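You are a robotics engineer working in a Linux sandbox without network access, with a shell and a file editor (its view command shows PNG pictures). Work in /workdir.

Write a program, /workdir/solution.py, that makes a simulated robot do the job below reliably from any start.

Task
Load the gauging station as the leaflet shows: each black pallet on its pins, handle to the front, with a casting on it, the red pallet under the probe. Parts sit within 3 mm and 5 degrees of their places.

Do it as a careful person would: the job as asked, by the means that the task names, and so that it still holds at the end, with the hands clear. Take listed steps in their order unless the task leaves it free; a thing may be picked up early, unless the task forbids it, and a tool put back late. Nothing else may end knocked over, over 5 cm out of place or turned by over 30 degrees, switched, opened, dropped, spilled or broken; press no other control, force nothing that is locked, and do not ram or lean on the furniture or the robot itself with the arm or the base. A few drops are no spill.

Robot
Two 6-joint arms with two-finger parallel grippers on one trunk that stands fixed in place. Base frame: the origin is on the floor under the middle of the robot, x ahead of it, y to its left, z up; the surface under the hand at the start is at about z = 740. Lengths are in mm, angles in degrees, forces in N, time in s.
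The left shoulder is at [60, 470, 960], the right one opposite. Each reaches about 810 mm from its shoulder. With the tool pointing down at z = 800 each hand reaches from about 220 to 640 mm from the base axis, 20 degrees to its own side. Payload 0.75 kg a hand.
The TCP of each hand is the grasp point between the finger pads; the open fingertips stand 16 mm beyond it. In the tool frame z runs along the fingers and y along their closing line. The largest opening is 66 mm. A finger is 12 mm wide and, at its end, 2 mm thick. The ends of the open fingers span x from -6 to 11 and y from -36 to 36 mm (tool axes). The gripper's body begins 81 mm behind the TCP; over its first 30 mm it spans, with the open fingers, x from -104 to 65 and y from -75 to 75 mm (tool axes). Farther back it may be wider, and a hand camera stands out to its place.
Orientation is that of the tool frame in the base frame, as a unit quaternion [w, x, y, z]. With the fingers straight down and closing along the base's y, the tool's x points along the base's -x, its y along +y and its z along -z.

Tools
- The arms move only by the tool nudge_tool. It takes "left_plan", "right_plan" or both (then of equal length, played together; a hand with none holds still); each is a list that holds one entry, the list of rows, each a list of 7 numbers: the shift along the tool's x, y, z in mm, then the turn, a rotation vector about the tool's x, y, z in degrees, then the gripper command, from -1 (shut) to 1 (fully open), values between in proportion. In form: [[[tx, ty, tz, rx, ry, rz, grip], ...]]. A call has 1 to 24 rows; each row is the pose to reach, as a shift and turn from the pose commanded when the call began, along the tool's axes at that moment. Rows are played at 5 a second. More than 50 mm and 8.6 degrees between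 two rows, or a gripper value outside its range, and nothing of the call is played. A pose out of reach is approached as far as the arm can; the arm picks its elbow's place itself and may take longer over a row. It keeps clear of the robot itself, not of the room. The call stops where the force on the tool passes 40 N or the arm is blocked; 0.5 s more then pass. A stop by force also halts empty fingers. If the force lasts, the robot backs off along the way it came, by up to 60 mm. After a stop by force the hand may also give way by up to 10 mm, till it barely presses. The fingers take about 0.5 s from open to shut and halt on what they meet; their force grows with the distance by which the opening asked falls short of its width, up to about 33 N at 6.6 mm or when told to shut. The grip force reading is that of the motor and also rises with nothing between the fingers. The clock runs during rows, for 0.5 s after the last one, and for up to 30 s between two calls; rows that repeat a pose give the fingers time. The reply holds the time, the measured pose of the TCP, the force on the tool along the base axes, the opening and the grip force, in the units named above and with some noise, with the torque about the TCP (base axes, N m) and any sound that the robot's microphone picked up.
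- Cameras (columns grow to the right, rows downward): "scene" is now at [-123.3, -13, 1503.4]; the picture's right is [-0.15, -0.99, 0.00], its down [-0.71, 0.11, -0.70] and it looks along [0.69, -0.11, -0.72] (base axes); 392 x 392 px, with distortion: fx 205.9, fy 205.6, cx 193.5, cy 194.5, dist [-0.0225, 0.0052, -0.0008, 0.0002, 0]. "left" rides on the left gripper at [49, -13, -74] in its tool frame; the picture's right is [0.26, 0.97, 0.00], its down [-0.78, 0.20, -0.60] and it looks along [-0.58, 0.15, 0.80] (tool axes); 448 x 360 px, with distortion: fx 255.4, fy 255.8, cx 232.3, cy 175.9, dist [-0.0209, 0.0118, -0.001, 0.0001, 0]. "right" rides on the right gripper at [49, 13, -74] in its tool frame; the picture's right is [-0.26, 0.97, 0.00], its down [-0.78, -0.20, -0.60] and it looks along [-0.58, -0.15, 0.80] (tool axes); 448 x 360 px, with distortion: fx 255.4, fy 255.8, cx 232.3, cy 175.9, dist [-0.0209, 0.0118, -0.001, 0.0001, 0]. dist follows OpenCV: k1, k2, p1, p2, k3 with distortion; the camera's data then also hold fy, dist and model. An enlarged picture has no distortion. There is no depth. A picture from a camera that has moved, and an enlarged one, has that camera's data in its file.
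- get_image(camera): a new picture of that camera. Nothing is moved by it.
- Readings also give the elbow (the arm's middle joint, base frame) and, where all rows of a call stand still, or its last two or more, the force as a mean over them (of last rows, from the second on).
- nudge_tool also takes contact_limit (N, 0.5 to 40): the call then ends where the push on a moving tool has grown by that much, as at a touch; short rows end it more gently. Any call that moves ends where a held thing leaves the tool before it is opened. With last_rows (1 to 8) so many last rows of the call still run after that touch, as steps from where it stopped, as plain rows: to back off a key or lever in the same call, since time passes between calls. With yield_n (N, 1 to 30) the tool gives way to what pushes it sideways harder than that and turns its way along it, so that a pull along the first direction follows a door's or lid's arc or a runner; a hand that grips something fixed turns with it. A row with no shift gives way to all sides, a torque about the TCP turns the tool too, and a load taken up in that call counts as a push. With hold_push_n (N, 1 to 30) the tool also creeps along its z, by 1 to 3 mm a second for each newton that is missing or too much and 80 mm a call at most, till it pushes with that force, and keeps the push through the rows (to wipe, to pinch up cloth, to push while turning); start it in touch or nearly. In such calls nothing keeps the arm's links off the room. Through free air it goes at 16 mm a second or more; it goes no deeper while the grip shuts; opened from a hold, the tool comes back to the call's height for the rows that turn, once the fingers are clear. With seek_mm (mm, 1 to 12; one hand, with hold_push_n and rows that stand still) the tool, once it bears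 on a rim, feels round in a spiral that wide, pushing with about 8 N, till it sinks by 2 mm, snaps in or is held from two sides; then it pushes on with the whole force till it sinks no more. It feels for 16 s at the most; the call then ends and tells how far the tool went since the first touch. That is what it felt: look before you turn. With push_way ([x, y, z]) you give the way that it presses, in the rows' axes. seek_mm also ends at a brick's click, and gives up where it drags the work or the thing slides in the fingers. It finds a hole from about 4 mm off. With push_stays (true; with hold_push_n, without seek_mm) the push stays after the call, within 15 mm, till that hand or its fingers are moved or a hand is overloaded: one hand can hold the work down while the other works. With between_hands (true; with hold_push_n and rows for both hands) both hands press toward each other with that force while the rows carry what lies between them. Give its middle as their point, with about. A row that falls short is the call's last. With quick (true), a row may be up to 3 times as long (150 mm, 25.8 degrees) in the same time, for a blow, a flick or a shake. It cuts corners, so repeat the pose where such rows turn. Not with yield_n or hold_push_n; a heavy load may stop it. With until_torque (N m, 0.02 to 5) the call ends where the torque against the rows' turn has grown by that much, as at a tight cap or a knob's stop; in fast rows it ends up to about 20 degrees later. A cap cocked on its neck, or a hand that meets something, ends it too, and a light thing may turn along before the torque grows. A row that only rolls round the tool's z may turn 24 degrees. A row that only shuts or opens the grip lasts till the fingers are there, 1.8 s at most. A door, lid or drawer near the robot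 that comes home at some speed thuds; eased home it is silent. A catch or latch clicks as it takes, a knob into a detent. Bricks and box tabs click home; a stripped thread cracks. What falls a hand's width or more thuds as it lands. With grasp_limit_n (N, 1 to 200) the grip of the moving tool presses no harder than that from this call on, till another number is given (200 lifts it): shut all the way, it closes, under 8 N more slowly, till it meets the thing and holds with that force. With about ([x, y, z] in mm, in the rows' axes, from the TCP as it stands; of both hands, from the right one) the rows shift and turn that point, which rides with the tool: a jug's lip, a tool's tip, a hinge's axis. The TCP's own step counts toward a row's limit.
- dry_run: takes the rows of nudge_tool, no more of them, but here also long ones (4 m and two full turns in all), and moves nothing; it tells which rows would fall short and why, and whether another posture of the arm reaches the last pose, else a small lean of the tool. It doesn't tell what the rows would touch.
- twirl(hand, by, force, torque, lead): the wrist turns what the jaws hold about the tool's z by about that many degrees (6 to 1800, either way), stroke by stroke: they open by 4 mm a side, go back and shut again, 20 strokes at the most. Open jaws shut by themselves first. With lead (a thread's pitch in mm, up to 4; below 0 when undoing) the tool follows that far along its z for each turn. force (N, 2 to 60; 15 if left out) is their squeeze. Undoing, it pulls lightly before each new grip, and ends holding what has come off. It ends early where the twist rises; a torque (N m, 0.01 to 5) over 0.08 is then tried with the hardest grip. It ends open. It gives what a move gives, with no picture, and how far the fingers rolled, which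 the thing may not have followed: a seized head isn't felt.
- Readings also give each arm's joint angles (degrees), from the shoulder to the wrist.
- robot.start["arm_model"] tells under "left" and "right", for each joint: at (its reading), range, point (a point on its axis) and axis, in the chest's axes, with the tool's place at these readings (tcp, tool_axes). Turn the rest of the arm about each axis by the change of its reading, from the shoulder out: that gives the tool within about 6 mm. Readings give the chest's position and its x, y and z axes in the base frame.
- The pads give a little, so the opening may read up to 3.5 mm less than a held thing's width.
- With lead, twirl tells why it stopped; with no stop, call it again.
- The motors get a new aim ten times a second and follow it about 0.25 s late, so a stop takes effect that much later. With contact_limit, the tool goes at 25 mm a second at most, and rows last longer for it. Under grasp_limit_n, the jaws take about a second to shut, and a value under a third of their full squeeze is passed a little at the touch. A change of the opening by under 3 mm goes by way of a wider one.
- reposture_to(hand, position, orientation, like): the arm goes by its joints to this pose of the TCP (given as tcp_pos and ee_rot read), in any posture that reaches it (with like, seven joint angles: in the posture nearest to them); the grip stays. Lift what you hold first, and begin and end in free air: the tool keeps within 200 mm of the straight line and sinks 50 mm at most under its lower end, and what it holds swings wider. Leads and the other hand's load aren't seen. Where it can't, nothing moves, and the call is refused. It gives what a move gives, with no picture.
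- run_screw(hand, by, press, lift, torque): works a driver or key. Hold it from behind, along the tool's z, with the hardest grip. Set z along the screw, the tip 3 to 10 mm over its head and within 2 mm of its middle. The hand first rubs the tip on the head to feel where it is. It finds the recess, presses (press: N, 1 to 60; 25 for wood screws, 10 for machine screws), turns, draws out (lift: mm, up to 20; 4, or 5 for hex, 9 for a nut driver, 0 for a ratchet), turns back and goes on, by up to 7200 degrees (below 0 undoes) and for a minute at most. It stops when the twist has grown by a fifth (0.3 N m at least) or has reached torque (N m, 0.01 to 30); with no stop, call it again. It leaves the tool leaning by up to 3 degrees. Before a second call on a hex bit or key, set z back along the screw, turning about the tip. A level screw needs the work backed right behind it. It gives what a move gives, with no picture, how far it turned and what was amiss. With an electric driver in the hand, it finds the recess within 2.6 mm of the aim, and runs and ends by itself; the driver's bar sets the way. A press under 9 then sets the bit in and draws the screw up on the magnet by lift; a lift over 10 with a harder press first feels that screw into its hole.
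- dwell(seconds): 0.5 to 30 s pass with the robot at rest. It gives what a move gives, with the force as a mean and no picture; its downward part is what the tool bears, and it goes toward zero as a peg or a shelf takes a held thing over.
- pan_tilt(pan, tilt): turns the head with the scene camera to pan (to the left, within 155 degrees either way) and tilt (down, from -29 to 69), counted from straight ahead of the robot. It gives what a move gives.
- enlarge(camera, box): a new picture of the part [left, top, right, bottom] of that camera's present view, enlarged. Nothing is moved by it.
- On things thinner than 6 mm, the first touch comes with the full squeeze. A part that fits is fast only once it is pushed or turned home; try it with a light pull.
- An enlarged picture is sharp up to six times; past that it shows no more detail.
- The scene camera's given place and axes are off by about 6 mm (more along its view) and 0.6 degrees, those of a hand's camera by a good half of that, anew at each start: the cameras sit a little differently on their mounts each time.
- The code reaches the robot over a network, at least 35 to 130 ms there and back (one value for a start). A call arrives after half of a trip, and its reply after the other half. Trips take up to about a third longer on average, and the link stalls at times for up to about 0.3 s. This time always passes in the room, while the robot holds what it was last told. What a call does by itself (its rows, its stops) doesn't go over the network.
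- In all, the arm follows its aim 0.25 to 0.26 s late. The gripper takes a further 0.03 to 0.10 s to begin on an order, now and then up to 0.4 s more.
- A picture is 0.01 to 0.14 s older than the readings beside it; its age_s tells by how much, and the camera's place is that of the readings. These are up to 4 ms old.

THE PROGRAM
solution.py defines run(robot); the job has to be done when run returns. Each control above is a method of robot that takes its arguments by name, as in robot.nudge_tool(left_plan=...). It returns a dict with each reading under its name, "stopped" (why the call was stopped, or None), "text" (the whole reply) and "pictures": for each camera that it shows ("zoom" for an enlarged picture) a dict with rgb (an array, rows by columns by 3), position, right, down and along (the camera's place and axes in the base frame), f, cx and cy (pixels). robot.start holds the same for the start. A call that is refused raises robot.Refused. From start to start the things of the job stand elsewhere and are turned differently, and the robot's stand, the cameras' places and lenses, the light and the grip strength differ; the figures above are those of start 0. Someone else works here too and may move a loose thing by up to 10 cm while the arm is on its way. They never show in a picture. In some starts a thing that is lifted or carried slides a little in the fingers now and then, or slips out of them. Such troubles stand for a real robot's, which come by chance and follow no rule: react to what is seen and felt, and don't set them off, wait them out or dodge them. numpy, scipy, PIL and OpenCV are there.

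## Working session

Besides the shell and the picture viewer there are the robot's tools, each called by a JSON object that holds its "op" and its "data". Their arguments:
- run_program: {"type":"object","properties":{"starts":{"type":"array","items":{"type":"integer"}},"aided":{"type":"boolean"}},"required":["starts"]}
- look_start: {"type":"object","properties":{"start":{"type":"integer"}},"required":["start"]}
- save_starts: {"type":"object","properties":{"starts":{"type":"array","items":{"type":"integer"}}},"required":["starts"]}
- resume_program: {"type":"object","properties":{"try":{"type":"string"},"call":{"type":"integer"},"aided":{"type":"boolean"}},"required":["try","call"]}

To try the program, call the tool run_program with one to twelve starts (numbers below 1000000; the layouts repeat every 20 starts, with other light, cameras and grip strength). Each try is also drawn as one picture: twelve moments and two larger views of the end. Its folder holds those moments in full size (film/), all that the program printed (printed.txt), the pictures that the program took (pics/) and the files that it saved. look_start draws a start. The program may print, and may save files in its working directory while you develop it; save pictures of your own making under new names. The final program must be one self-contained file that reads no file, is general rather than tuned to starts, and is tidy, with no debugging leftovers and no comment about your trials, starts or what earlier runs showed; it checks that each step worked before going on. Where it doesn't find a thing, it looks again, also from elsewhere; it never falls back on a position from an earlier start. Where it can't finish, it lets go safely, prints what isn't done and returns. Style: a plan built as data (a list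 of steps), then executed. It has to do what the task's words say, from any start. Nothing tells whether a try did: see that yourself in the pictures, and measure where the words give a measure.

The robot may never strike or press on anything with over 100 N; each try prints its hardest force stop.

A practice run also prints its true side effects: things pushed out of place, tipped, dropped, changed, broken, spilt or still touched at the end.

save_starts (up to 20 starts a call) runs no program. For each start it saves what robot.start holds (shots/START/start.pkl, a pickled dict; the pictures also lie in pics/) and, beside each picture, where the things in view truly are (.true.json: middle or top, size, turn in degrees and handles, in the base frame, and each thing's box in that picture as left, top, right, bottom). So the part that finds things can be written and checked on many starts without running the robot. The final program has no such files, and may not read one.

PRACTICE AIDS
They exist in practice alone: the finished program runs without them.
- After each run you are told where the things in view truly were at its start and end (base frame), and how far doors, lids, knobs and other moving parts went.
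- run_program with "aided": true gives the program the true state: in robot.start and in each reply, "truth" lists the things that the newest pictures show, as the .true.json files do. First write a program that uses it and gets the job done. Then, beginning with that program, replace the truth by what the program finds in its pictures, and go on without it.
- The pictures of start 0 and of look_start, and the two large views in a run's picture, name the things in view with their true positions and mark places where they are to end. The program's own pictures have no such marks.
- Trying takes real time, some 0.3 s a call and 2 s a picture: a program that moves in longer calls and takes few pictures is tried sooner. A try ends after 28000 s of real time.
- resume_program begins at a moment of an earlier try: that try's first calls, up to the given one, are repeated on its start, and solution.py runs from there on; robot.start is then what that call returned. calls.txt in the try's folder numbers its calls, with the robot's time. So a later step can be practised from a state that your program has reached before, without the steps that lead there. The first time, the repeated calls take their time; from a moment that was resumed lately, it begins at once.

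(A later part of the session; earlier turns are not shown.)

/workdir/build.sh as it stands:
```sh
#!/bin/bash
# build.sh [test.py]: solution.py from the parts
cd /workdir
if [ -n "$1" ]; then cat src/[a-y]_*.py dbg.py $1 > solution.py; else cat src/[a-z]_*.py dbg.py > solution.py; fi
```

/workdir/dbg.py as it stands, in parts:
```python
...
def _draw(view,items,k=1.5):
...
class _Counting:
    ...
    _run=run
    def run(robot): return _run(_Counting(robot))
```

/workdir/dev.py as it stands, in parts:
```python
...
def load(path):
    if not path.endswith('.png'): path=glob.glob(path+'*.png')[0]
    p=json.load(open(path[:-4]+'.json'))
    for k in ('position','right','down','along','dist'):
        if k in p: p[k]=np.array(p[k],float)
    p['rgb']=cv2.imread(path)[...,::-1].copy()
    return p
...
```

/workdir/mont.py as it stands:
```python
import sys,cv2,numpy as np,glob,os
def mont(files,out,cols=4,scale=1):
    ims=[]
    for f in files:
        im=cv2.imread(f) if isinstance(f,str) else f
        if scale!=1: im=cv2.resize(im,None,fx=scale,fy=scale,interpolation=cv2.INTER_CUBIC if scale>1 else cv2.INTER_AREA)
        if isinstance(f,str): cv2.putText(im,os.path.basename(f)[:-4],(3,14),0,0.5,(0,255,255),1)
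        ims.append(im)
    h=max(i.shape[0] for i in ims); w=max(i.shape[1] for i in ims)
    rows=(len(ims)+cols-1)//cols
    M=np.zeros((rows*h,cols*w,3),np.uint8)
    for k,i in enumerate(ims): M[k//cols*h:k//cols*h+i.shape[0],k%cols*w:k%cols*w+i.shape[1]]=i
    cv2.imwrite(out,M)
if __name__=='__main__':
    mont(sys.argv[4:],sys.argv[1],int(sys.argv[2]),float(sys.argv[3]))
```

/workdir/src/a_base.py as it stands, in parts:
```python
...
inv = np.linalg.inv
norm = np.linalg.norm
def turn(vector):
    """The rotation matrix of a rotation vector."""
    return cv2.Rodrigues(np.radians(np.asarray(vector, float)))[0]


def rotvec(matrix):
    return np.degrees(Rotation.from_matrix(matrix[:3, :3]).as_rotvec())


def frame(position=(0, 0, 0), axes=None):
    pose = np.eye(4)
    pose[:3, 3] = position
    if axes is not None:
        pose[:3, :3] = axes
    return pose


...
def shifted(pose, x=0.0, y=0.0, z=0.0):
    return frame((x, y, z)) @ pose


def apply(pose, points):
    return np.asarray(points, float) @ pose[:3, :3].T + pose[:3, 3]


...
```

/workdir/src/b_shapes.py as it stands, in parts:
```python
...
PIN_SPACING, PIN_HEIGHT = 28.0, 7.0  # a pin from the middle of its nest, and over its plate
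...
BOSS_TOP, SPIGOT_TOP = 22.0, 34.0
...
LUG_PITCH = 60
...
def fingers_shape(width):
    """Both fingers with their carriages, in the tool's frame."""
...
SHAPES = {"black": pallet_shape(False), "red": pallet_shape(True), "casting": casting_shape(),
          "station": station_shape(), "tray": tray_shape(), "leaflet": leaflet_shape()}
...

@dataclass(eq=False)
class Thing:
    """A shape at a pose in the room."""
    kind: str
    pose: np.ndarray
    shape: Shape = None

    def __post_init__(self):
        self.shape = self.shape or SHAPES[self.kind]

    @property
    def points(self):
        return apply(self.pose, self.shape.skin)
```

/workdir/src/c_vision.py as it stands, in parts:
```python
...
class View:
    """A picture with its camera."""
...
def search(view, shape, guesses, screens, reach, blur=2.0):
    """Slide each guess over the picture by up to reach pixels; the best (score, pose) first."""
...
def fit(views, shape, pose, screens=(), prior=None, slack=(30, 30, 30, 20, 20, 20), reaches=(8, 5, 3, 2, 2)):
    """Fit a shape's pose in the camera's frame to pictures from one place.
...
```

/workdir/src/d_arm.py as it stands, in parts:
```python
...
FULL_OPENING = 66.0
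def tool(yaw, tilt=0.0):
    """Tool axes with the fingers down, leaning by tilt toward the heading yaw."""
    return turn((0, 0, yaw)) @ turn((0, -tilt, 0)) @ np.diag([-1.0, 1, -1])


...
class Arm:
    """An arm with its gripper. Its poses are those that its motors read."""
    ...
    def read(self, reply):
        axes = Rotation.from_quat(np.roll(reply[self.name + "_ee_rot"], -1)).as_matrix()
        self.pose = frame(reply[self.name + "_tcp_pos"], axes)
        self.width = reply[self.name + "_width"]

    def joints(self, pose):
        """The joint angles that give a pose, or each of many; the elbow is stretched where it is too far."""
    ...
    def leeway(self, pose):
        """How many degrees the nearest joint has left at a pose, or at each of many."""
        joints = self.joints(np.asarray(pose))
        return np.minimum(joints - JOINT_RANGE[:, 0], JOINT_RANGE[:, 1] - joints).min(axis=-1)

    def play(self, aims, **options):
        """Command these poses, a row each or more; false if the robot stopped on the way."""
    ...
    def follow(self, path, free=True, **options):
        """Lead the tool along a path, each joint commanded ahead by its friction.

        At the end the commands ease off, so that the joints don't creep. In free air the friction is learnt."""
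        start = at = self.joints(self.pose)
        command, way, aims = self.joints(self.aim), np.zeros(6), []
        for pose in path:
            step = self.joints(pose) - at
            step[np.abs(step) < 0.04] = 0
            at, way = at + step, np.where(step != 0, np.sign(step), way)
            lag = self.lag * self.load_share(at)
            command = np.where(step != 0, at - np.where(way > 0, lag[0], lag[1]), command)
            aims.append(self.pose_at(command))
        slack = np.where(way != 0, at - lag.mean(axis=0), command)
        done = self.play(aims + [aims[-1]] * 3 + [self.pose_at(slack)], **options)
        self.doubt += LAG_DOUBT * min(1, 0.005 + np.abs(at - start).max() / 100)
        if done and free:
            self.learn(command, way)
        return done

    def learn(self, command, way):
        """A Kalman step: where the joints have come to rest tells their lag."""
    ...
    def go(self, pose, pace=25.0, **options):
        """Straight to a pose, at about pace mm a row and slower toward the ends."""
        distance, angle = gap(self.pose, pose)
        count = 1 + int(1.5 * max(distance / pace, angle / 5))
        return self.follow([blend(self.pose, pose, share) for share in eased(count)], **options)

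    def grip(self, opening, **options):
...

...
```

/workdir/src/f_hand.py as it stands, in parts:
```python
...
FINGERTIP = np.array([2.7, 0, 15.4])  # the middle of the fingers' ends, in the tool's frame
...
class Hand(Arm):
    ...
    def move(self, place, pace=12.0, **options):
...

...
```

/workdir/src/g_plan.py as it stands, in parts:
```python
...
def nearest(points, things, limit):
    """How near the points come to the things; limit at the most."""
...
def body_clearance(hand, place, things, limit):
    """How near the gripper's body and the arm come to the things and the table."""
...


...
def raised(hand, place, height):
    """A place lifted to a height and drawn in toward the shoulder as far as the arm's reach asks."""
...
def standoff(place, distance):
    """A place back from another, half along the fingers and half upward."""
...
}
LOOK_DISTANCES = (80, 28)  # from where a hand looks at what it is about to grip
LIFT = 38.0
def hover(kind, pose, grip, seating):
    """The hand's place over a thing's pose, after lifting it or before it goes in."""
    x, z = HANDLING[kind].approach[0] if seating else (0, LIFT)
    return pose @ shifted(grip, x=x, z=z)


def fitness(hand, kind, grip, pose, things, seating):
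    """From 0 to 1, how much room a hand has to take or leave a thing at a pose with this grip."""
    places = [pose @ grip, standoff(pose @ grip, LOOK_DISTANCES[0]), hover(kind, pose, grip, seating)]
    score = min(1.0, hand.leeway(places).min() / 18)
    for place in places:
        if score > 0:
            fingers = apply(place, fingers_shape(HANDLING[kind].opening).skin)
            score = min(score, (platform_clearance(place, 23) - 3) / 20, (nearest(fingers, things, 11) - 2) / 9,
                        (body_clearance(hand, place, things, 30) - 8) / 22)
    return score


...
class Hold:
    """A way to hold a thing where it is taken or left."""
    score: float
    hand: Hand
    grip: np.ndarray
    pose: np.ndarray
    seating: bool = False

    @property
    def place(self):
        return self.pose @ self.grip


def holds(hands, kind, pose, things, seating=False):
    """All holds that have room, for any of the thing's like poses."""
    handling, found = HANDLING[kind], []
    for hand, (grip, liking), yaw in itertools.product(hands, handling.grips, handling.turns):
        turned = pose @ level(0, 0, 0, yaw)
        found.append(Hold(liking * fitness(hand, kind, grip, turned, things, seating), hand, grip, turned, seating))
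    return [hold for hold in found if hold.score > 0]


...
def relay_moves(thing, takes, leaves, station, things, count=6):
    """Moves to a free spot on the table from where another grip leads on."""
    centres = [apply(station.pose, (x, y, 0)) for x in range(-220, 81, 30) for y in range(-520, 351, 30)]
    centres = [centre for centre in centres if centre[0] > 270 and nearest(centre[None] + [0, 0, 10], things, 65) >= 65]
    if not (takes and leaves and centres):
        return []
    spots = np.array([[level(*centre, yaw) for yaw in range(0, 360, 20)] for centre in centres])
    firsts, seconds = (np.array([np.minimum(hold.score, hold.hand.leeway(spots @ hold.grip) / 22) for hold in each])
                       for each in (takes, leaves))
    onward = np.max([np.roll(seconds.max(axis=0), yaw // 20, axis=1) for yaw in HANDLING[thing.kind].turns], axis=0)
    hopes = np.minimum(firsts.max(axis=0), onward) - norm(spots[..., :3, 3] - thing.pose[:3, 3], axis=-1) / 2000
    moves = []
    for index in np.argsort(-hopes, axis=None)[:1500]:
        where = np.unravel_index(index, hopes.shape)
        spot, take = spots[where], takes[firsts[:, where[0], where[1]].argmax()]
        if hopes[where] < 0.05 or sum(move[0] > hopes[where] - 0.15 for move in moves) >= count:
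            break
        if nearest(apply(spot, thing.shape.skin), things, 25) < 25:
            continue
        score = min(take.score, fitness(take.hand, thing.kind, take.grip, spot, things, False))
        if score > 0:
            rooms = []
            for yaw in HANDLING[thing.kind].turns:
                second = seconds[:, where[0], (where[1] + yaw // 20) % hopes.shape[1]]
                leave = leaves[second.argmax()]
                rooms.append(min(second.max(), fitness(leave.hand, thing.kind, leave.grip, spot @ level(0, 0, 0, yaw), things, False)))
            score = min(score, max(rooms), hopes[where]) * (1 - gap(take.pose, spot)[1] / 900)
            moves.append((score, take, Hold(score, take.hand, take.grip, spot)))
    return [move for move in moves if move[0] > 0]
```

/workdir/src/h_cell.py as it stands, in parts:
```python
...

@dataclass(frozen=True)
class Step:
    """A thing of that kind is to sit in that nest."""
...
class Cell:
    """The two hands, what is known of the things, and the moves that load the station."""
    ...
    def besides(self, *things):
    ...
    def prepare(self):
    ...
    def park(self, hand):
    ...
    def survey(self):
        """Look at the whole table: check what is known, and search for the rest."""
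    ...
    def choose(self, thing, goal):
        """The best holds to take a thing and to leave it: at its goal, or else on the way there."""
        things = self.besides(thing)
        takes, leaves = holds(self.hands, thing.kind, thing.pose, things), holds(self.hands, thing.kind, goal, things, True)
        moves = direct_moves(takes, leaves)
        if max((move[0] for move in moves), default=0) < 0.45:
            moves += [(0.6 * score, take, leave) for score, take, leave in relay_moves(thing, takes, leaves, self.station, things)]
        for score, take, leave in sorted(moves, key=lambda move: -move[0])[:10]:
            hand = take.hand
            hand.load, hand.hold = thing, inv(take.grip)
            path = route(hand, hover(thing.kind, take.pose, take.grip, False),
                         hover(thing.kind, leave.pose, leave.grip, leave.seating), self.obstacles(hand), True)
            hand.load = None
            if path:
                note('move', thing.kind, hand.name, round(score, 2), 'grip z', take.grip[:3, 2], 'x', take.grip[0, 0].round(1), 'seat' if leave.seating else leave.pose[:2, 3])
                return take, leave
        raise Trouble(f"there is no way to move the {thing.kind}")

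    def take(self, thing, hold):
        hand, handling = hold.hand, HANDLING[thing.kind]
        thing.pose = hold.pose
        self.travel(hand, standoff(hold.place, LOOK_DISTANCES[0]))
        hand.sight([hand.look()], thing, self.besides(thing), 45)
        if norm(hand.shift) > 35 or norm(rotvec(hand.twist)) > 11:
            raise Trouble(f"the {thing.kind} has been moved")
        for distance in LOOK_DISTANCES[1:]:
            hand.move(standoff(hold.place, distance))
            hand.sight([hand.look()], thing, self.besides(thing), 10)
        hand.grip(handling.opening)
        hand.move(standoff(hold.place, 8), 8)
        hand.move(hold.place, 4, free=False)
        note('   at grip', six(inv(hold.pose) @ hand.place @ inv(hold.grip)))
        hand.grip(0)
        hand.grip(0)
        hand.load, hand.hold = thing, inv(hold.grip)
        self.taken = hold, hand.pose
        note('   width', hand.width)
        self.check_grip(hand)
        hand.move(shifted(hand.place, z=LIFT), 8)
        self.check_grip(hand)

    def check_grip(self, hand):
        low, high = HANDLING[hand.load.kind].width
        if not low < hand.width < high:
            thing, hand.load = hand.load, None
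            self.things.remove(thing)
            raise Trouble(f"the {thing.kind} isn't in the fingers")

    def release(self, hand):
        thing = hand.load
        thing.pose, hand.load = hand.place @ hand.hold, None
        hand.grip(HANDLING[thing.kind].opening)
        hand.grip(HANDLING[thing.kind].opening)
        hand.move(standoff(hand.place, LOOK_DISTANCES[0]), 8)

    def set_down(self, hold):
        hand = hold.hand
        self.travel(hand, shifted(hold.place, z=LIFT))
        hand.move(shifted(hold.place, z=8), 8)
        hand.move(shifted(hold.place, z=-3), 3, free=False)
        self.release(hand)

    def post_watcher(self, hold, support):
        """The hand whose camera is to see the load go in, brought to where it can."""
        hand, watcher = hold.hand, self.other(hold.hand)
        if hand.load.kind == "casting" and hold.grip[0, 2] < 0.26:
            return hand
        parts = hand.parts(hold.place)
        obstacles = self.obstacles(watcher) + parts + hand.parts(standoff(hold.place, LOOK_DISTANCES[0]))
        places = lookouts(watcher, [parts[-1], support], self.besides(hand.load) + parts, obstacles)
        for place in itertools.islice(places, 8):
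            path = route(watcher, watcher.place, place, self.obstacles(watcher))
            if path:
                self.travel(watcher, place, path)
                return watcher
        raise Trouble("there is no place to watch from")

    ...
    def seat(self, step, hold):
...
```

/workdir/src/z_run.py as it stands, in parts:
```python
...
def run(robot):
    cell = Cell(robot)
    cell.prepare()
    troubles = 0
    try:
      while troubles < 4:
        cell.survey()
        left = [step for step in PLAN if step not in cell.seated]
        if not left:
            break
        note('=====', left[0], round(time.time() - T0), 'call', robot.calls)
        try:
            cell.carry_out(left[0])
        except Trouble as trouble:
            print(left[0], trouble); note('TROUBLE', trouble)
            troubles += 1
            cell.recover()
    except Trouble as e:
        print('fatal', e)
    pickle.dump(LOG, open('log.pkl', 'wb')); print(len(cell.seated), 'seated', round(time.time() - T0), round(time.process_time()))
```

```bash
cd /workdir && cat > t32.py <<'EOF'
def run(robot):
    h=Arm(robot,'right'); h.opening=0
    def show(tag):
        r=robot.get_image(camera='scene')
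        t=[t for t in r['truth'] if 'master' in t['name']][0]
        print(tag,h.pose[:3,3],rotvec(h.pose),h.width,t['centre'],t['tilt'],t['foot_top_z'])
    show('lifted')
    robot.get_image(camera='right')
    h.go(shifted(h.pose,z=20),5); show('up')
    h.go(shifted(h.pose,z=15),5); show('up')
    robot.get_image(camera='right')
EOF
./build.sh t32.py
```

```text
(no output)
```

{"op": "resume_program", "data": {"try": "028_start2", "call": 143, "aided": true}}

```text
start 2: the program ran to its end; ended at 245 s after 7 calls; force stops 0; side effects: pl master is still touched; picture: runs/029_start2/film.png
truly, at the start (base frame, mm): small pallet middle [321.0, 175.0, 757.0], turned 177.0 degrees; small casting middle [325.0, -50.0, 754.0], turned -148.0 degrees; small pallet middle [510.0, 210.0, 757.0], turned 176.0 degrees; small casting middle [329.0, -160.0, 754.0], turned -52.0 degrees; small pallet middle [360.0, -468.0, 757.0], turned 29.0 degrees; small casting middle [340.0, -254.0, 754.0], turned -35.0 degrees; small master pallet middle [607.0, -471.0, 759.0], turned 80.0 degrees; casting tray middle [329.0, -160.0, 747.0], turned -86.0 degrees
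truly, at the end (base frame, mm): small pallet middle [321.0, 175.0, 757.0], turned 177.0 degrees; small casting middle [325.0, -50.0, 754.0], turned -148.0 degrees; small pallet middle [512.0, 208.0, 757.0], turned 177.0 degrees; small casting middle [329.0, -160.0, 754.0], turned -52.0 degrees; small pallet middle [360.0, -468.0, 757.0], turned 29.0 degrees; small casting middle [340.0, -254.0, 754.0], turned -35.0 degrees; small master pallet middle [599.0, -472.0, 774.0], turned 80.0 degrees; leaflet middle [765.0, -114.0, 873.0], turned -86.0 degrees; casting tray middle [329.0, -160.0, 747.0], turned -86.0 degrees
lifted [ 627.3 -477.7  780.1] [ -24.45 -176.65   -4.82] 30.0 [600.0, -472.0, 763.0] 3 [740.0, 786.0]
The right arm was stopped: stopped in row 8 (right hand): the arm was blocked; the commanded pose is now the measured one
up [ 626.7 -477.4  788.9] [ -24.18 -175.99   -4.62] 30.0 [600.0, -471.0, 769.0] 8 [740.0, 798.0]
up [ 624.9 -477.4  795. ] [ -24.07 -175.2    -4.78] 30.0 [599.0, -472.0, 774.0] 11 [740.0, 807.0]
```

```bash
cd /workdir
python3 - <<'EOF'
s=open('src/g_plan.py').read()
a=s.index('@dataclass\nclass Handling:'); b=s.index('LOOK_DISTANCES =')
s=s[:a]+'''@dataclass(eq=False)
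class Grip:
    """A way to hold a kind of thing."""
    pose: np.ndarray  # the tool's, in the thing's frame
    liking: float
    opening: float
    width: tuple  # what the fingers read when they hold it


@dataclass
class Handling:
    """How a kind of thing is held and brought to its seat."""
    grips: list
    turns: list  # the turns about its z that leave it the same
    entry: float  # how high over its seat it meets the pins or the spigot
    approach: list  # (x, z) from its seat: where it is looked at on its way in


def pallet_grips(x, z, liking, opening, width, lean=0, most=50):
    """Fingers that close along a pallet's length, so that its weight can't turn it between them.

    Their ends are at x and z; they tilt to the side by up to most, and lean back toward the handle's end."""
    grips = []
    for heading, tilt in itertools.product((-90, 90), range(-most, most + 1, 10)):
        axes = turn((0, -lean, 0)) @ tool(heading, tilt)
        tips = np.array([x, 0, z + (0 if lean else 3 * abs(np.sin(np.radians(tilt))))])
        grips.append(Grip(frame(tips - axes @ FINGERTIP, axes), liking * (1 - abs(tilt) / 250), opening, width))
    return grips


def casting_grip(tilt):
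    """Castings are held across their wall, between the lugs."""
    axes = tool(0, tilt)
    return Grip(frame([0, 0, 14.5] - axes @ [2.5, 0, 11], axes), 1 - abs(tilt) / 200, FULL_OPENING, (45, 58))


HANDLE_GRIPS = pallet_grips(-68.9, 21, 1.0, FULL_OPENING, (55, 60)) + pallet_grips(-67.6, 15.4, 0.7, FULL_OPENING, (57, 64), 18, 20)
HANDLING = {
    "black": Handling(HANDLE_GRIPS + pallet_grips(0, 26, 0.8, 36, (14, 19)), [0], PIN_HEIGHT, [(0, 42), (0, 11)]),
    "red": Handling(HANDLE_GRIPS + pallet_grips(0, 27, 0.8, 54, (37, 42)), [0], PIN_HEIGHT, [(-105, 32), (-55, 14), (0, 11)]),
    "casting": Handling([casting_grip(tilt) for tilt in range(-50, 51, 10)], list(range(0, 360, LUG_PITCH)),
                        SPIGOT_TOP - BOSS_TOP, [(0, 44), (0, 16)]),
}
'''+s[b:]
s=s.replace("return pose @ shifted(grip, x=x, z=z)","return pose @ shifted(grip.pose, x=x, z=z)")
s=s.replace("places = [pose @ grip, standoff(pose @ grip, LOOK_DISTANCES[0]),","places = [pose @ grip.pose, standoff(pose @ grip.pose, LOOK_DISTANCES[0]),")
s=s.replace("fingers_shape(HANDLING[kind].opening)","fingers_shape(grip.opening)")
s=s.replace("(nearest(fingers, things, 11) - 2) / 9,\n                        (body_clearance(hand, place, things, 30) - 8) / 22)","(nearest(fingers, things, 11) - 2) / 9,\n                        (body_clearance(hand, place, things, 30) - 6) / 24)")
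s=s.replace("    grip: np.ndarray\n    pose","    grip: Grip\n    pose").replace("return self.pose @ self.grip\n","return self.pose @ self.grip.pose\n")
s=s.replace("for hand, (grip, liking), yaw in","for hand, grip, yaw in").replace("Hold(liking * fitness","Hold(grip.liking * fitness")
s=s.replace("spots @ hold.grip)","spots @ hold.grip.pose)")
open('src/g_plan.py','w').write(s)
s=open('src/h_cell.py').read()
s=s.replace("inv(take.grip)","inv(take.grip.pose)").replace("inv(hold.grip)","inv(hold.grip.pose)")
s=s.replace("take.grip[:3, 2], 'x', take.grip[0, 0].round(1)","take.grip.pose[:3, 2], 'at', take.grip.pose[0, 3].round()")
s=s.replace("hand, handling = hold.hand, HANDLING[thing.kind]\n        thing.pose = hold.pose","hand = hold.hand\n        thing.pose = hold.pose")
s=s.replace("hand.grip(handling.opening)","hand.grip(hold.grip.opening)")
s=s.replace("low, high = HANDLING[hand.load.kind].width","low, high = self.taken[0].grip.width")
s=s.replace("hand.grip(HANDLING[thing.kind].opening)","hand.grip(self.taken[0].grip.opening)")
s=s.replace("hold.grip[0, 2] < 0.26","hold.grip.pose[0, 2] < 0.26")
open('src/h_cell.py','w').write(s)
s=open('src/d_arm.py').read()
s=s.replace('''        if done and free:
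            self.learn(command, way)''','''        if done and free:
            MOVES.append((self.name, getattr(getattr(self, 'load', None), 'kind', None), getattr(self, 'hold', None), command, way, self.joints(self.pose), at))
            self.learn(command, way)''')
open('src/d_arm.py','w').write(s)
s=open('dbg.py').read().replace("LOG=[]","LOG=[]; MOVES=[]")
s=s.replace("    def run(robot): return _run(_Counting(robot))","""    def run(robot):
        try: return _run(_Counting(robot))
        finally: pickle.dump((LOG,MOVES), open('log.pkl', 'wb'))""")
open('dbg.py','w').write(s)
s=open('src/z_run.py').read().replace("pickle.dump(LOG, open('log.pkl', 'wb')); ","")
open('src/z_run.py','w').write(s)
EOF
cat > t33.py <<'EOF'
def run(robot):
    cell=Cell(robot); cell.prepare(); cell.survey()
    def tilt(p):
        r=robot.get_image(camera='scene')
        t=min([t for t in r['truth'] if 'pallet' in t['name']],key=lambda t:norm(np.array(t['centre'])-p[:3,3]))
        return t['tilt'],t['foot_top_z'][0]
    global LIFT
    LIFT=55
    black=max([t for t in cell.things if t.kind=='black'],key=lambda t:t.pose[0,3]); red=[t for t in cell.things if t.kind=='red'][0]
    rng=np.random.default_rng(0)
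    try:
      for thing,grips in ((red,HANDLE_GRIPS[22:]),(black,HANDLE_GRIPS[:22])):
        hs=[Hold(fitness(h,thing.kind,g,thing.pose,cell.besides(thing),False),h,g,thing.pose) for h in cell.hands for g in grips]
        hold=max(hs,key=lambda h:h.score); hand=hold.hand
        if hold.score<=0: print('no room'); continue
        cell.take(thing,hold)
        print(thing.kind,hold.grip.pose[:3,2],hand.width,hand.place[2,3]-hold.place[2,3],tilt(hand.place))
        base=raised(hand,hold.place,930)
        def tour():
            rng=np.random.default_rng(0)
            for k in range(12):
                p=frame([rng.uniform(330,540),hand.side*rng.uniform(300,480),rng.uniform(900,980)],turn((0,0,rng.uniform(-15,15)))@base[:3,:3])
                if hand.leeway(p)>2: hand.move(p,20)
        hand.move(base,15); tour(); hand.move(base,20)
        print('after',hand.width,tilt(hand.place))
        hand.move(shifted(hold.place,z=30),10); hand.move(shifted(hold.place,z=6),5); hand.move(shifted(hold.place,z=-15),3,free=False)
        cell.release(hand); hand.move(base,15); tour(); cell.park(hand)
    except Trouble as e: print(e)
    pickle.dump((LOG,MOVES), open('log.pkl', 'wb'))
EOF
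./build.sh t33.py
```

```text
(no output)
```

{"op": "run_program", "data": {"starts": [1,3,6], "aided": true}}

```text
start 1: the program ran to its end; ended at 307 s after 111 calls; force stops 1, the hardest at 45 N; side effects: none; picture: runs/030_start1/film.png
truly, at the start (base frame, mm): small pallet middle [253.0, 131.0, 757.0], turned -163.0 degrees; small casting middle [268.0, -90.0, 754.0], turned -71.0 degrees; small pallet middle [423.0, 218.0, 757.0], turned 152.0 degrees; small casting middle [268.0, -185.0, 754.0], turned -54.0 degrees; small pallet middle [246.0, -444.0, 757.0], turned 1.0 degrees; small casting middle [276.0, -280.0, 754.0], turned -37.0 degrees; small master pallet middle [442.0, -527.0, 759.0], turned 63.0 degrees; casting tray middle [268.0, -185.0, 747.0], turned -88.0 degrees; leaflet middle [681.0, 61.0, 873.0], turned -81.0 degrees
truly, at the end (base frame, mm): small pallet middle [253.0, 131.0, 757.0], turned -163.0 degrees; small casting middle [268.0, -90.0, 754.0], turned -71.0 degrees; small pallet middle [427.0, 215.0, 757.0], turned 151.0 degrees; small casting middle [268.0, -185.0, 754.0], turned -54.0 degrees; small pallet middle [246.0, -444.0, 757.0], turned 1.0 degrees; small casting middle [276.0, -280.0, 754.0], turned -37.0 degrees; small master pallet middle [388.0, -449.0, 759.0], turned 63.0 degrees
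red [ 0.3   0.17 -0.94] 60.4 41.98930094012451 (6, 775.0)
The right arm was stopped: stopped in row 16 (right hand): the held thing left the tool; the commanded pose is now the measured one
after 0.0 (0, 740.0)
The right arm was stopped: stopped in row 1 (right hand): the force on the tool passed its limit at 45 N (the readings are from after the stop); the commanded pose is now the measured one
black [-0.   -0.17 -0.98] 57.7 47.04255315833291 (1, 786.0)
after 57.7 (1, 892.0)

start 3: the program ran to its end; ended at 311 s after 111 calls; force stops 0; side effects: none; picture: runs/030_start3/film.png
truly, at the start (base frame, mm): small pallet middle [250.0, 403.0, 757.0], turned -175.0 degrees; small casting middle [294.0, 145.0, 754.0], turned -81.0 degrees; small pallet middle [412.0, 429.0, 757.0], turned 179.0 degrees; small casting middle [277.0, 52.0, 754.0], turned -64.0 degrees; small pallet middle [255.0, -198.0, 757.0], turned 10.0 degrees; small casting middle [256.0, -52.0, 754.0], turned -89.0 degrees; small master pallet middle [410.0, -321.0, 759.0], turned -67.0 degrees; casting tray middle [277.0, 52.0, 747.0], turned -98.0 degrees
truly, at the end (base frame, mm): small pallet middle [250.0, 403.0, 757.0], turned -175.0 degrees; small casting middle [294.0, 145.0, 754.0], turned -81.0 degrees; small pallet middle [413.0, 428.0, 757.0], turned 178.0 degrees; small casting middle [277.0, 52.0, 754.0], turned -64.0 degrees; small pallet middle [255.0, -198.0, 757.0], turned 10.0 degrees; small casting middle [256.0, -52.0, 754.0], turned -89.0 degrees; small master pallet middle [521.0, -383.0, 759.0], turned -77.0 degrees
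red [ 0.29 -0.34 -0.89] 62.6 43.38492472885821 (1, 783.0)
The right arm was stopped: stopped in row 12 (right hand): the held thing left the tool; the commanded pose is now the measured one
after 0.0 (0, 740.0)
black [-0.   -0.5  -0.87] 57.8 45.89206211593512 (1, 784.0)
after 57.8 (0, 895.0)

start 6: the program ran to its end; ended at 311 s after 110 calls; force stops 0; side effects: none; picture: runs/030_start6/film.png
truly, at the start (base frame, mm): small pallet middle [353.0, 290.0, 757.0], turned -167.0 degrees; small casting middle [404.0, 54.0, 754.0], turned -77.0 degrees; small pallet middle [518.0, 412.0, 757.0], turned 163.0 degrees; small casting middle [394.0, -41.0, 754.0], turned -60.0 degrees; small pallet middle [363.0, -331.0, 757.0], turned 19.0 degrees; small casting middle [391.0, -136.0, 754.0], turned -43.0 degrees; small master pallet middle [528.0, -348.0, 759.0], turned -11.0 degrees; casting tray middle [394.0, -41.0, 747.0], turned -94.0 degrees
truly, at the end (base frame, mm): small pallet middle [353.0, 290.0, 757.0], turned -167.0 degrees; small casting middle [404.0, 54.0, 754.0], turned -77.0 degrees; small pallet middle [521.0, 412.0, 757.0], turned 163.0 degrees; small casting middle [394.0, -41.0, 754.0], turned -60.0 degrees; small pallet middle [363.0, -331.0, 757.0], turned 19.0 degrees; small casting middle [391.0, -136.0, 754.0], turned -43.0 degrees; small master pallet middle [536.0, -345.0, 759.0], turned -11.0 degrees
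red [ 0.3   0.17 -0.94] 60.6 32.14698778160255 (4, 767.0)
after 60.6 (6, 891.0)
black [-0.   -0.17 -0.98] 57.8 41.58825865213532 (1, 782.0)
after 57.8 (2, 884.0)
```

```bash
cd /workdir && cat > g8.py <<'EOF'
import pickle,sys,numpy as np
np.set_printoptions(precision=2,suppress=True,linewidth=200)
for d in sys.argv[1:]:
    LOG,M=pickle.load(open(f'runs/{d}/log.pkl','rb'))
    print(d)
    for name,kind,hold,cmd,way,q,at in M[2:24]:
        print(name[0],kind,way.astype(int),'q',q.round(0),'lag',q-cmd)
EOF
python3 g8.py 030_start1 030_start6; sed -n 13,50p runs/030_start1/calls.txt | tr '\n' ';'; echo;  sed -n 13,50p runs/030_start3/calls.txt | tr '\n' ';'; grep -v ^check runs/030_start[136]/dbg.txt | grep -e 'at grip' -e width | cut -c1-100
```

```text
030_start1
r None [-1  1 -1 -1 -1 -1] q [ -8.  41.  72.  -4.  87. -72.] lag [ 0.15  0.48  0.45 -0.02 -0.08  0.25]
r None [ 1  1  1  1 -1 -1] q [ -8.  42.  79.  -4.  78. -76.] lag [-0.03  0.25  0.04 -0.17  0.17  0.07]
r None [-1  1  1 -1 -1  1] q [ -8.  45.  80.  -4.  75. -76.] lag [ 0.08  0.58  0.11 -0.03  0.16 -0.01]
r red [ 0 -1 -1  1  1 -1] q [ -8.  41.  80.  -4.  80. -76.] lag [-0.06  3.09  1.18 -0.03 -0.72  0.47]
r red [ 0 -1 -1  0  1 -1] q [ -8.  31.  72.  -4.  95. -77.] lag [-0.05  3.46  0.47  0.03 -0.52  0.34]
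r red [-1  1 -1 -1  1 -1] q [  2.  31.  67.  -3. 100. -75.] lag [-0.34 -0.4   0.07  0.28  0.16 -0.64]
r red [-1 -1  1  1 -1  1] q [ -2.  19.  83.   4.  96. -57.] lag [-0.42  1.46 -0.08  0.18  0.38 -0.87]
r red [ 1  1 -1  1  1  1] q [ 17.  41.  50.   8. 108. -42.] lag [-0.38 -0.64  0.08 -0.12  0.14 -0.37]
r red [-1 -1  1 -1 -1 -1] q [  8.  37.  63.   2.  99. -59.] lag [-0.16  1.52 -0.19  0.12  0.16 -0.3 ]
r red [ 1 -1  1  1 -1  1] q [ 25.   7. 104.   5.  87. -50.] lag [-0.44  0.65 -0.03 -0.34  0.18 -0.45]
r red [-1  1 -1 -1  1 -1] q [ 15.  25.  73.  -1. 101. -69.] lag [-0.09 -0.74  0.61  0.05 -0.18 -0.16]
r red [-1  1  1  1 -1  1] q [  7.  27.  75.   2.  98. -60.] lag [-0.25 -0.9   0.19  0.05  0.15 -0.44]
r red [-1 -1  1  1 -1  1] q [  6.   6. 108.   3.  85. -59.] lag [-0.24  0.58  0.39  0.13 -0.03 -0.64]
r red [-1  1 -1 -1  1 -1] q [  1.  17.  86.   1.  97. -65.] lag [-0.47 -0.98  0.6   0.45 -0.11 -0.58]
r red [ 1  1 -1  1 -1  1] q [ 14.  25.  79.   5.  95. -52.] lag [-0.37 -0.91  0.61 -0.16  0.42 -0.62]
r red [-1 -1  1 -1 -1 -1] q [  3.  17.  97.  -1.  85. -70.] lag [-0.23  0.95  0.05  0.27  0.07 -0.42]
r red [-1  1 -1 -1  1 -1] q [ -8.  32.  72.  -4.  96. -78.] lag [-0.29 -0.39  0.25  0.36 -0.12 -0.55]
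r red [ 1  1  1 -1 -1  1] q [ -8.  42.  80.  -4.  77. -76.] lag [-0.3  -0.48 -0.12  0.46  0.26 -0.64]
r red [ 0  1  1 -1 -1  1] q [ -8.  44.  80.  -4.  75. -76.] lag [-0.22 -0.46 -0.13  0.49  0.37 -0.71]
r None [ 1 -1 -1  1  1 -1] q [ -7.  41.  73.  -3.  89. -75.] lag [ 0.04  1.85 -0.02 -0.13  0.68  0.49]
r None [-1 -1 -1 -1  1 -1] q [ -7.  32.  71.  -4.  97. -77.] lag [ 0.31  1.95 -0.64  0.03  1.14  0.83]
r None [ 1  1  1  1 -1  1] q [ 13.  30.  79.   7.  90. -43.] lag [-0.96 -0.18 -0.87 -0.93  1.55 -0.32]
030_start6
r None [ 1  1 -1  1 -1  1] q [-0. 36. 80. 20. 72.  2.] lag [-0.04  0.39  0.25 -0.54  0.39  0.21]
r None [ 1  1  1  1 -1 -1] q [ 1. 40. 85. 21. 63.  1.] lag [-0.1   0.25 -0.26 -0.21  0.33 -0.01]
r None [ 1  1  1  1 -1 -1] q [ 1. 42. 85. 22. 60.  1.] lag [-0.18  0.25 -0.17 -0.11  0.33 -0.04]
r red [ 0 -1 -1 -1  1  1] q [ 1. 39. 85. 20. 65.  4.] lag [-0.04  3.79  0.76 -0.51 -0.3   0.27]
r red [ 0 -1 -1 -1  1  1] q [ 1. 28. 78. 18. 80.  9.] lag [ 0.02  3.65  1.08 -0.59 -0.18  0.35]
r red [ 1 -1  1  1 -1  1] q [  7.  16. 102.  22.  61.  23.] lag [-0.08  3.39  0.24 -0.58  0.06 -0.1 ]
r red [-1  1 -1 -1  1 -1] q [-7. 25. 80. 16. 86. -5.] lag [-0.1   0.59  0.88 -0.5  -0.24  0.2 ]
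r red [-1 -1  1  1 -1  1] q [-10.   9. 100.  19.  76.  11.] lag [-0.05  3.08  0.28 -0.59  0.07 -0.13]
r red [ 1  1 -1 -1  1  1] q [12. 23. 81. 20. 75. 29.] lag [-0.13  0.34  1.46 -0.73 -0.22  0.14]
r red [-1  1  1 -1  1 -1] q [ 1. 25. 84. 19. 76. 10.] lag [ 0.09  0.03  1.12 -0.71 -0.53  0.54]
r red [ 1 -1  1  1 -1  1] q [ 15.  -5. 118.  21.  69.  15.] lag [-0.17  2.5   0.15 -0.65  0.11  0.1 ]
r red [-1  1 -1 -1  1 -1] q [ 6. 17. 86. 17. 86.  1.] lag [ 0.16  0.58  0.97 -0.68 -0.11  0.48]
r red [-1  1  1  1 -1  1] q [-2. 16. 92. 19. 78.  9.] lag [-0.    0.53  0.57 -0.72 -0.04  0.32]
r red [-1 -1  1  1 -1 -1] q [ -5.  -3. 120.  20.  70.   4.] lag [-0.07  2.45 -0.04 -0.77  0.18  0.12]
r red [-1  1 -1 -1  1 -1] q [-8.  8. 99. 18. 80.  3.] lag [ 0.22  0.4   1.1  -0.59 -0.29  0.45]
r red [ 1  1 -1  1 -1  1] q [ 6. 12. 99. 20. 72. 16.] lag [-0.08  0.38  1.35 -0.79 -0.38 -0.08]
r red [-1 -1  1 -1  1 -1] q [ -8.  10. 107.  18.  72.  -7.] lag [ 0.16  2.73  0.07 -0.63 -0.2   0.33]
r red [ 1  1 -1  1  1  1] q [ 1. 28. 78. 19. 80.  9.] lag [-0.17  0.66  1.42 -0.79 -0.35 -0.06]
r red [ 0  1  1  1 -1 -1] q [ 1. 39. 86. 21. 62.  2.] lag [ 0.08  0.89  0.18 -0.91 -0.02  0.59]
r red [-1  1  1  1 -1 -1] q [ 1. 42. 86. 22. 60.  1.] lag [ 0.16  0.77  0.29 -0.81  0.03  0.41]
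r None [-1 -1 -1 -1  1  1] q [-0. 34. 82. 21. 68.  3.] lag [ 0.14  2.78  0.53 -0.1  -0.12 -0.02]
r None [ 1 -1 -1 -1  1  1] q [ 1. 28. 77. 19. 80.  9.] lag [-0.13  2.82  0.58 -0.03 -0.37 -0.14]
13 29.2 s nudge_tool;14 32.8 s nudge_tool;15 32.9 s get_image;16 35.8 s nudge_tool;17 35.9 s get_image;18 37.2 s nudge_tool;19 39.4 s nudge_tool;20 41.4 s nudge_tool;21 42.8 s nudge_tool;22 44.0 s nudge_tool;23 47.6 s nudge_tool;24 47.7 s get_image;25 51.5 s nudge_tool;26 55.2 s nudge_tool;27 58.4 s nudge_tool;28 61.4 s nudge_tool;29 65.6 s nudge_tool;30 68.6 s nudge_tool;31 73.0 s nudge_tool;32 76.7 s nudge_tool;33 79.3 s nudge_tool;34 82.5 s nudge_tool;35 85.4 s nudge_tool;36 88.6 s nudge_tool;37 91.8 s nudge_tool;38 95.1 s nudge_tool;39 95.2 s get_image;40 100.6 s nudge_tool;41 103.6 s nudge_tool;42 107.3 s nudge_tool;43 108.2 s nudge_tool;44 109.6 s nudge_tool;45 114.1 s nudge_tool;46 117.3 s nudge_tool;47 121.8 s nudge_tool;48 125.3 s nudge_tool;49 128.1 s nudge_tool;50 132.1 s nudge_tool;
13 30.9 s nudge_tool;14 32.9 s nudge_tool;15 33.0 s get_image;16 37.1 s nudge_tool;17 37.2 s get_image;18 38.6 s nudge_tool;19 40.8 s nudge_tool;20 42.9 s nudge_tool;21 44.3 s nudge_tool;22 45.6 s nudge_tool;23 49.2 s nudge_tool;24 49.4 s get_image;25 53.3 s nudge_tool;26 56.5 s nudge_tool;27 60.0 s nudge_tool;28 62.9 s nudge_tool;29 67.3 s nudge_tool;30 70.3 s nudge_tool;31 74.8 s nudge_tool;32 78.5 s nudge_tool;33 81.1 s nudge_tool;34 84.4 s nudge_tool;35 87.2 s nudge_tool;36 90.2 s nudge_tool;37 93.4 s nudge_tool;38 97.1 s nudge_tool;39 97.2 s get_image;40 102.7 s nudge_tool;41 103.8 s nudge_tool;42 106.8 s nudge_tool;43 110.7 s nudge_tool;44 116.7 s nudge_tool;45 118.0 s nudge_tool;46 122.7 s nudge_tool;47 125.9 s nudge_tool;48 129.2 s nudge_tool;49 132.7 s nudge_tool;50 135.5 s nudge_tool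;runs/030_start1/dbg.txt:   at grip [-0.21 -0.02  1.77 -0.02  0.09 -0.08]
runs/030_start1/dbg.txt:   width 61.4
runs/030_start1/dbg.txt:   at grip [ 0.04 -1.67 -0.08 -0.17  0.03  0.09]
runs/030_start1/dbg.txt:   width 57.7
runs/030_start3/dbg.txt:   at grip [-2.47 -0.88 -1.35 -0.08  0.51 -0.35]
runs/030_start3/dbg.txt:   width 62.5
runs/030_start3/dbg.txt:   at grip [0.13 0.56 0.04 0.17 0.11 0.16]
runs/030_start3/dbg.txt:   width 57.8
runs/030_start6/dbg.txt:   at grip [-0.91  0.04 -0.4   0.03  0.12 -0.03]
runs/030_start6/dbg.txt:   width 61.7
runs/030_start6/dbg.txt:   at grip [ 0.49 -1.63 -1.22 -0.28 -0.39  0.1 ]
runs/030_start6/dbg.txt:   width 57.8
```

```bash
cd /workdir && cat > t32.py <<'EOF'
def run(robot):
    h=Arm(robot,'right'); h.opening=0; h.lag[:]=0; h.learn=lambda *a:None
    def show(tag):
        r=robot.get_image(camera='scene')
        t=[t for t in r['truth'] if 'master' in t['name']][0]
        print(tag,h.width,apply(inv(h.pose),t['centre']).round(1),t['tilt'],t['foot_top_z'])
    show('lifted'); robot.get_image(camera='right')
    h.read(robot.dwell(seconds=8)); show('dwell')
    for k in range(8):
        h.go(shifted(h.pose,y=20 if k<5 else -33),10); show('y')
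        if h.width<5: return
    for limit in (28,24,20,16,12,8):
        h.play([h.aim]*5,grasp_limit_n=limit); show(limit)
        if h.width<5: return
EOF
./build.sh t32.py
```

```text
(no output)
```

{"op": "resume_program", "data": {"try": "030_start1", "call": 25, "aided": true}}

```text
start 1: the program ran to its end; ended at 90 s after 32 calls; force stops 0; side effects: none; picture: runs/031_start1/film.png
truly, at the start (base frame, mm): small pallet middle [253.0, 131.0, 757.0], turned -163.0 degrees; small casting middle [268.0, -90.0, 754.0], turned -71.0 degrees; small pallet middle [423.0, 218.0, 757.0], turned 152.0 degrees; small casting middle [268.0, -185.0, 754.0], turned -54.0 degrees; small pallet middle [246.0, -444.0, 757.0], turned 1.0 degrees; small casting middle [276.0, -280.0, 754.0], turned -37.0 degrees; small master pallet middle [442.0, -527.0, 759.0], turned 63.0 degrees; casting tray middle [268.0, -185.0, 747.0], turned -88.0 degrees; leaflet middle [681.0, 61.0, 873.0], turned -81.0 degrees
truly, at the end (base frame, mm): small pallet middle [253.0, 131.0, 757.0], turned -163.0 degrees; small casting middle [268.0, -90.0, 754.0], turned -71.0 degrees; small pallet middle [423.0, 218.0, 757.0], turned 152.0 degrees; small casting middle [268.0, -185.0, 754.0], turned -54.0 degrees; small pallet middle [246.0, -444.0, 757.0], turned 1.0 degrees; small casting middle [276.0, -280.0, 754.0], turned -37.0 degrees; small master pallet middle [419.0, -537.0, 759.0], turned 31.0 degrees
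lifted 60.9 [-3.2 44.1 23.7] 3 [895.0, 941.0]
dwell 60.9 [-2.5 43.8 23.7] 3 [896.0, 942.0]
y 60.9 [-3.1 44.3 23.3] 4 [892.0, 940.0]
y 60.9 [-2.  44.2 23.9] 4 [890.0, 938.0]
y 60.9 [-2.  43.9 23.9] 4 [888.0, 937.0]
y 60.8 [-2.1 44.3 23.7] 4 [888.0, 936.0]
y 60.8 [-2.7 43.6 23.7] 4 [888.0, 936.0]
y 60.8 [-2.6 43.7 24.1] 4 [886.0, 935.0]
y 60.8 [-2.8 43.4 23.8] 4 [884.0, 934.0]
y 60.8 [-2.6 44.2 23.9] 4 [885.0, 934.0]
28 60.8 [-3.  43.6 23.8] 4 [886.0, 935.0]
24 60.5 [-3.  43.7 24.1] 3 [888.0, 935.0]
20 60.5 [-2.9 43.8 24.4] 3 [888.0, 935.0]
The right arm was stopped: stopped in row 4 (right hand): the held thing left the tool; the commanded pose is now the measured one
16 50.6 [-12.3  12.  174.8] 0 [740.0, 778.0]
12 19.9 [-12.8  10.7 174.6] 0 [740.0, 778.0]
8 0.0 [-13.3  11.3 174.5] 0 [740.0, 778.0]
```

{"op": "resume_program", "data": {"try": "030_start6", "call": 25, "aided": true}}

```text
start 6: the program ran to its end; ended at 90 s after 28 calls; force stops 0; side effects: none; picture: runs/032_start6/film.png
truly, at the start (base frame, mm): small pallet middle [353.0, 290.0, 757.0], turned -167.0 degrees; small casting middle [404.0, 54.0, 754.0], turned -77.0 degrees; small pallet middle [518.0, 412.0, 757.0], turned 163.0 degrees; small casting middle [394.0, -41.0, 754.0], turned -60.0 degrees; small pallet middle [363.0, -331.0, 757.0], turned 19.0 degrees; small casting middle [391.0, -136.0, 754.0], turned -43.0 degrees; small master pallet middle [528.0, -348.0, 759.0], turned -11.0 degrees; casting tray middle [394.0, -41.0, 747.0], turned -94.0 degrees
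truly, at the end (base frame, mm): small pallet middle [353.0, 290.0, 757.0], turned -167.0 degrees; small casting middle [404.0, 54.0, 754.0], turned -77.0 degrees; small pallet middle [518.0, 412.0, 757.0], turned 163.0 degrees; small casting middle [394.0, -41.0, 754.0], turned -60.0 degrees; small pallet middle [363.0, -331.0, 757.0], turned 19.0 degrees; small casting middle [391.0, -136.0, 754.0], turned -43.0 degrees; small master pallet middle [519.0, -343.0, 759.0], turned -21.0 degrees; casting tray middle [394.0, -41.0, 747.0], turned -94.0 degrees
lifted 60.6 [ 3.9 43.7 21.5] 5 [893.0, 945.0]
dwell 60.6 [ 3.4 44.3 22.2] 5 [893.0, 946.0]
y 60.6 [ 3.2 44.1 21.5] 5 [894.0, 946.0]
y 60.6 [ 3.  43.8 21.2] 5 [894.0, 945.0]
y 60.6 [ 3.4 43.3 21.4] 5 [894.0, 945.0]
y 60.6 [ 3.3 43.3 21.7] 4 [895.0, 945.0]
y 60.6 [ 3.6 43.1 21.2] 4 [897.0, 947.0]
y 60.6 [ 3.6 43.4 21.4] 4 [889.0, 938.0]
y 60.6 [ 3.9 44.  21.4] 4 [886.0, 935.0]
y 60.6 [ 2.9 44.7 21.7] 4 [884.0, 934.0]
28 60.6 [ 3.6 43.7 21.6] 4 [884.0, 934.0]
24 60.6 [ 3.4 43.9 21.8] 4 [885.0, 934.0]
The right arm was stopped: stopped in row 4 (right hand): the held thing left the tool; the commanded pose is now the measured one
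20 34.0 [-28.1  21.2 168.1] 0 [740.0, 778.0]
16 0.0 [-27.9  21.8 167.9] 0 [740.0, 778.0]
```

```bash
cd /workdir && ls runs/031_start1/pics | grep right; python3 mont.py /tmp/m.png 2 1.6 $(ls runs/031_start1/pics/*right.png | tail -1) $(ls runs/032_start6/pics/*right.png | tail -1)
```

```text
034_right.json
034_right.png
```

View /tmp/m.png

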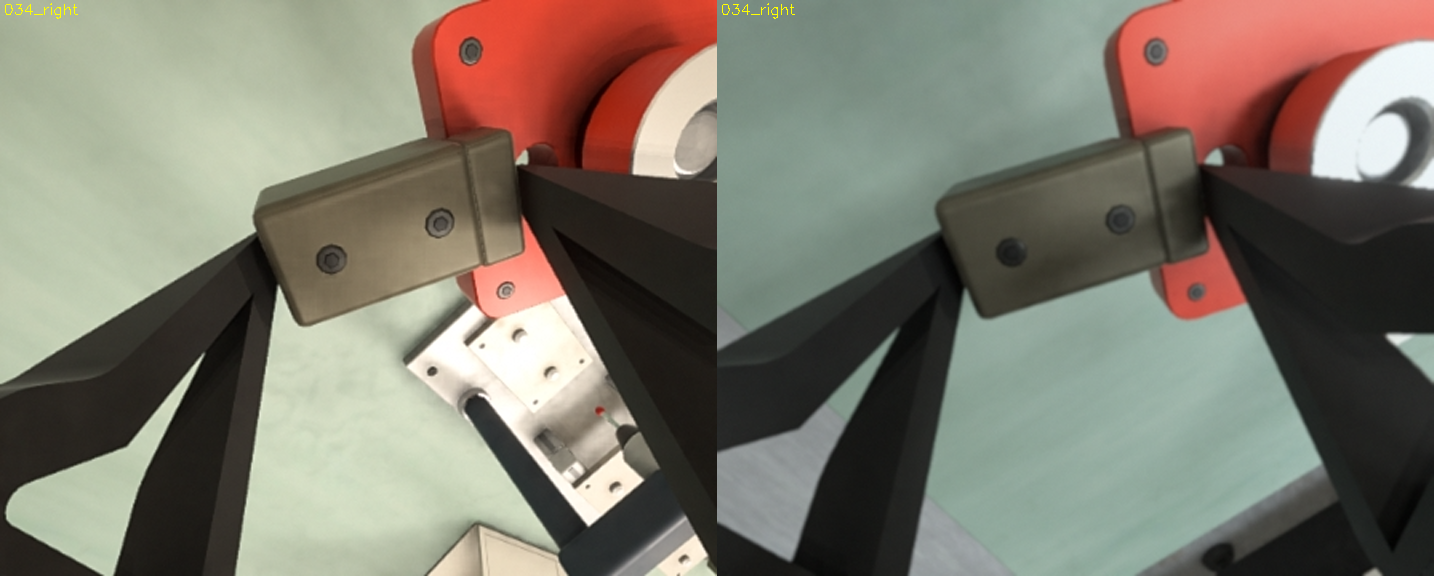

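```bash
cd /workdir && cat devv.py | head -40; cat > g9.py <<'EOF'
import sys,json,re
from devv import *
def holdfit(run,calrun,pic,w,kind='red',grips=None):
    v=View(load_pic(f'runs/{run}/pics/{pic}'))
    name=pic.split('_')[1]
    m=re.search(name+r' calibrate \S+ \[(.*)\]',open(f'runs/{calrun}/dbg.txt').read()); c=np.array(m.group(1).split(),float)
    s=1 if name=='left' else -1
    A=np.array([[.257*s,-.774,-.578],[.966,.205*s,.155*s],[0,-.599,.801]]); A=Rotation.from_matrix(A).as_matrix()
    told=frame((49,-13*s,-74),A)
    mount=frame(c[:3],turn(c[3:]))@told
    best=None
    for g in grips:
        f=fit([v],SHAPES[kind],inv(mount)@inv(g.pose),[(fingers_shape(round(w)),inv(mount),1.0)],slack=(10,10,10,8,8,8),reaches=(20,14,8,5,3,2,2))
        if best is None or f.share*f.count>best[0].share*best[0].count: best=(f,g)
    f,g=best; tool_in=inv(mount@f.pose)
    print(run,f.share,f.count,'planned tips',apply(g.pose,[[2.7,s_*w/2,15.4] for s_ in(-1,1)]).round(1).tolist(),'true',apply(tool_in,[[2.7,s_*w/2,15.4] for s_ in(-1,1)]).round(1).tolist(),'rot',rotvec(g.pose@inv(tool_in)).round(1))
    return v,f,mount
if __name__=='__main__':
  ims=[]
  for run,cal,w in(('031_start1','030_start1',60.9),('032_start6','030_start6',60.6)):
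    v,f,mount=holdfit(run,cal,'034_right',w,grips=HANDLE_GRIPS[22:])
    ims.append(_draw(v,[(SHAPES['red'],f.pose),(fingers_shape(w),inv(mount))],1.6))
  cv2.imwrite('/tmp/m.png',np.hstack(ims))
EOF
```

```text
import json,glob,pickle,os,time
for f in sorted(glob.glob('/workdir/src/[a-y]_*.py')): exec(compile(open(f).read(),f,'exec'))
from dev import load,mont
from explib import q2R
np.set_printoptions(precision=2,suppress=True,linewidth=200)
def draw(view,items,k=2):
    im=cv2.resize(np.clip(view.rgb[...,::-1],0,255).astype(np.uint8),None,fx=k,fy=k,interpolation=cv2.INTER_CUBIC)
    for it in items:
        shape,pose=it[:2]; screens=it[2] if len(it)>2 else ()
        e,px,n=edge_image(view,visible_edges(shape,pose,screens),pose)
        if not len(e): continue
        m,s=nearest_steps(view,e,px,n,2)
        for u,nn,mm,ss in zip(px,n,m,s):
            t=np.array([nn[1],-nn[0]])*1.2
            cv2.line(im,tuple((((u-t+.5)*k-.5)*16).round().astype(int)),tuple((((u+t+.5)*k-.5)*16).round().astype(int)),(0,255,0) if ss>0.008 and abs(mm)<1.3 else (255,0,255),1,cv2.LINE_AA,4)
    return im
```

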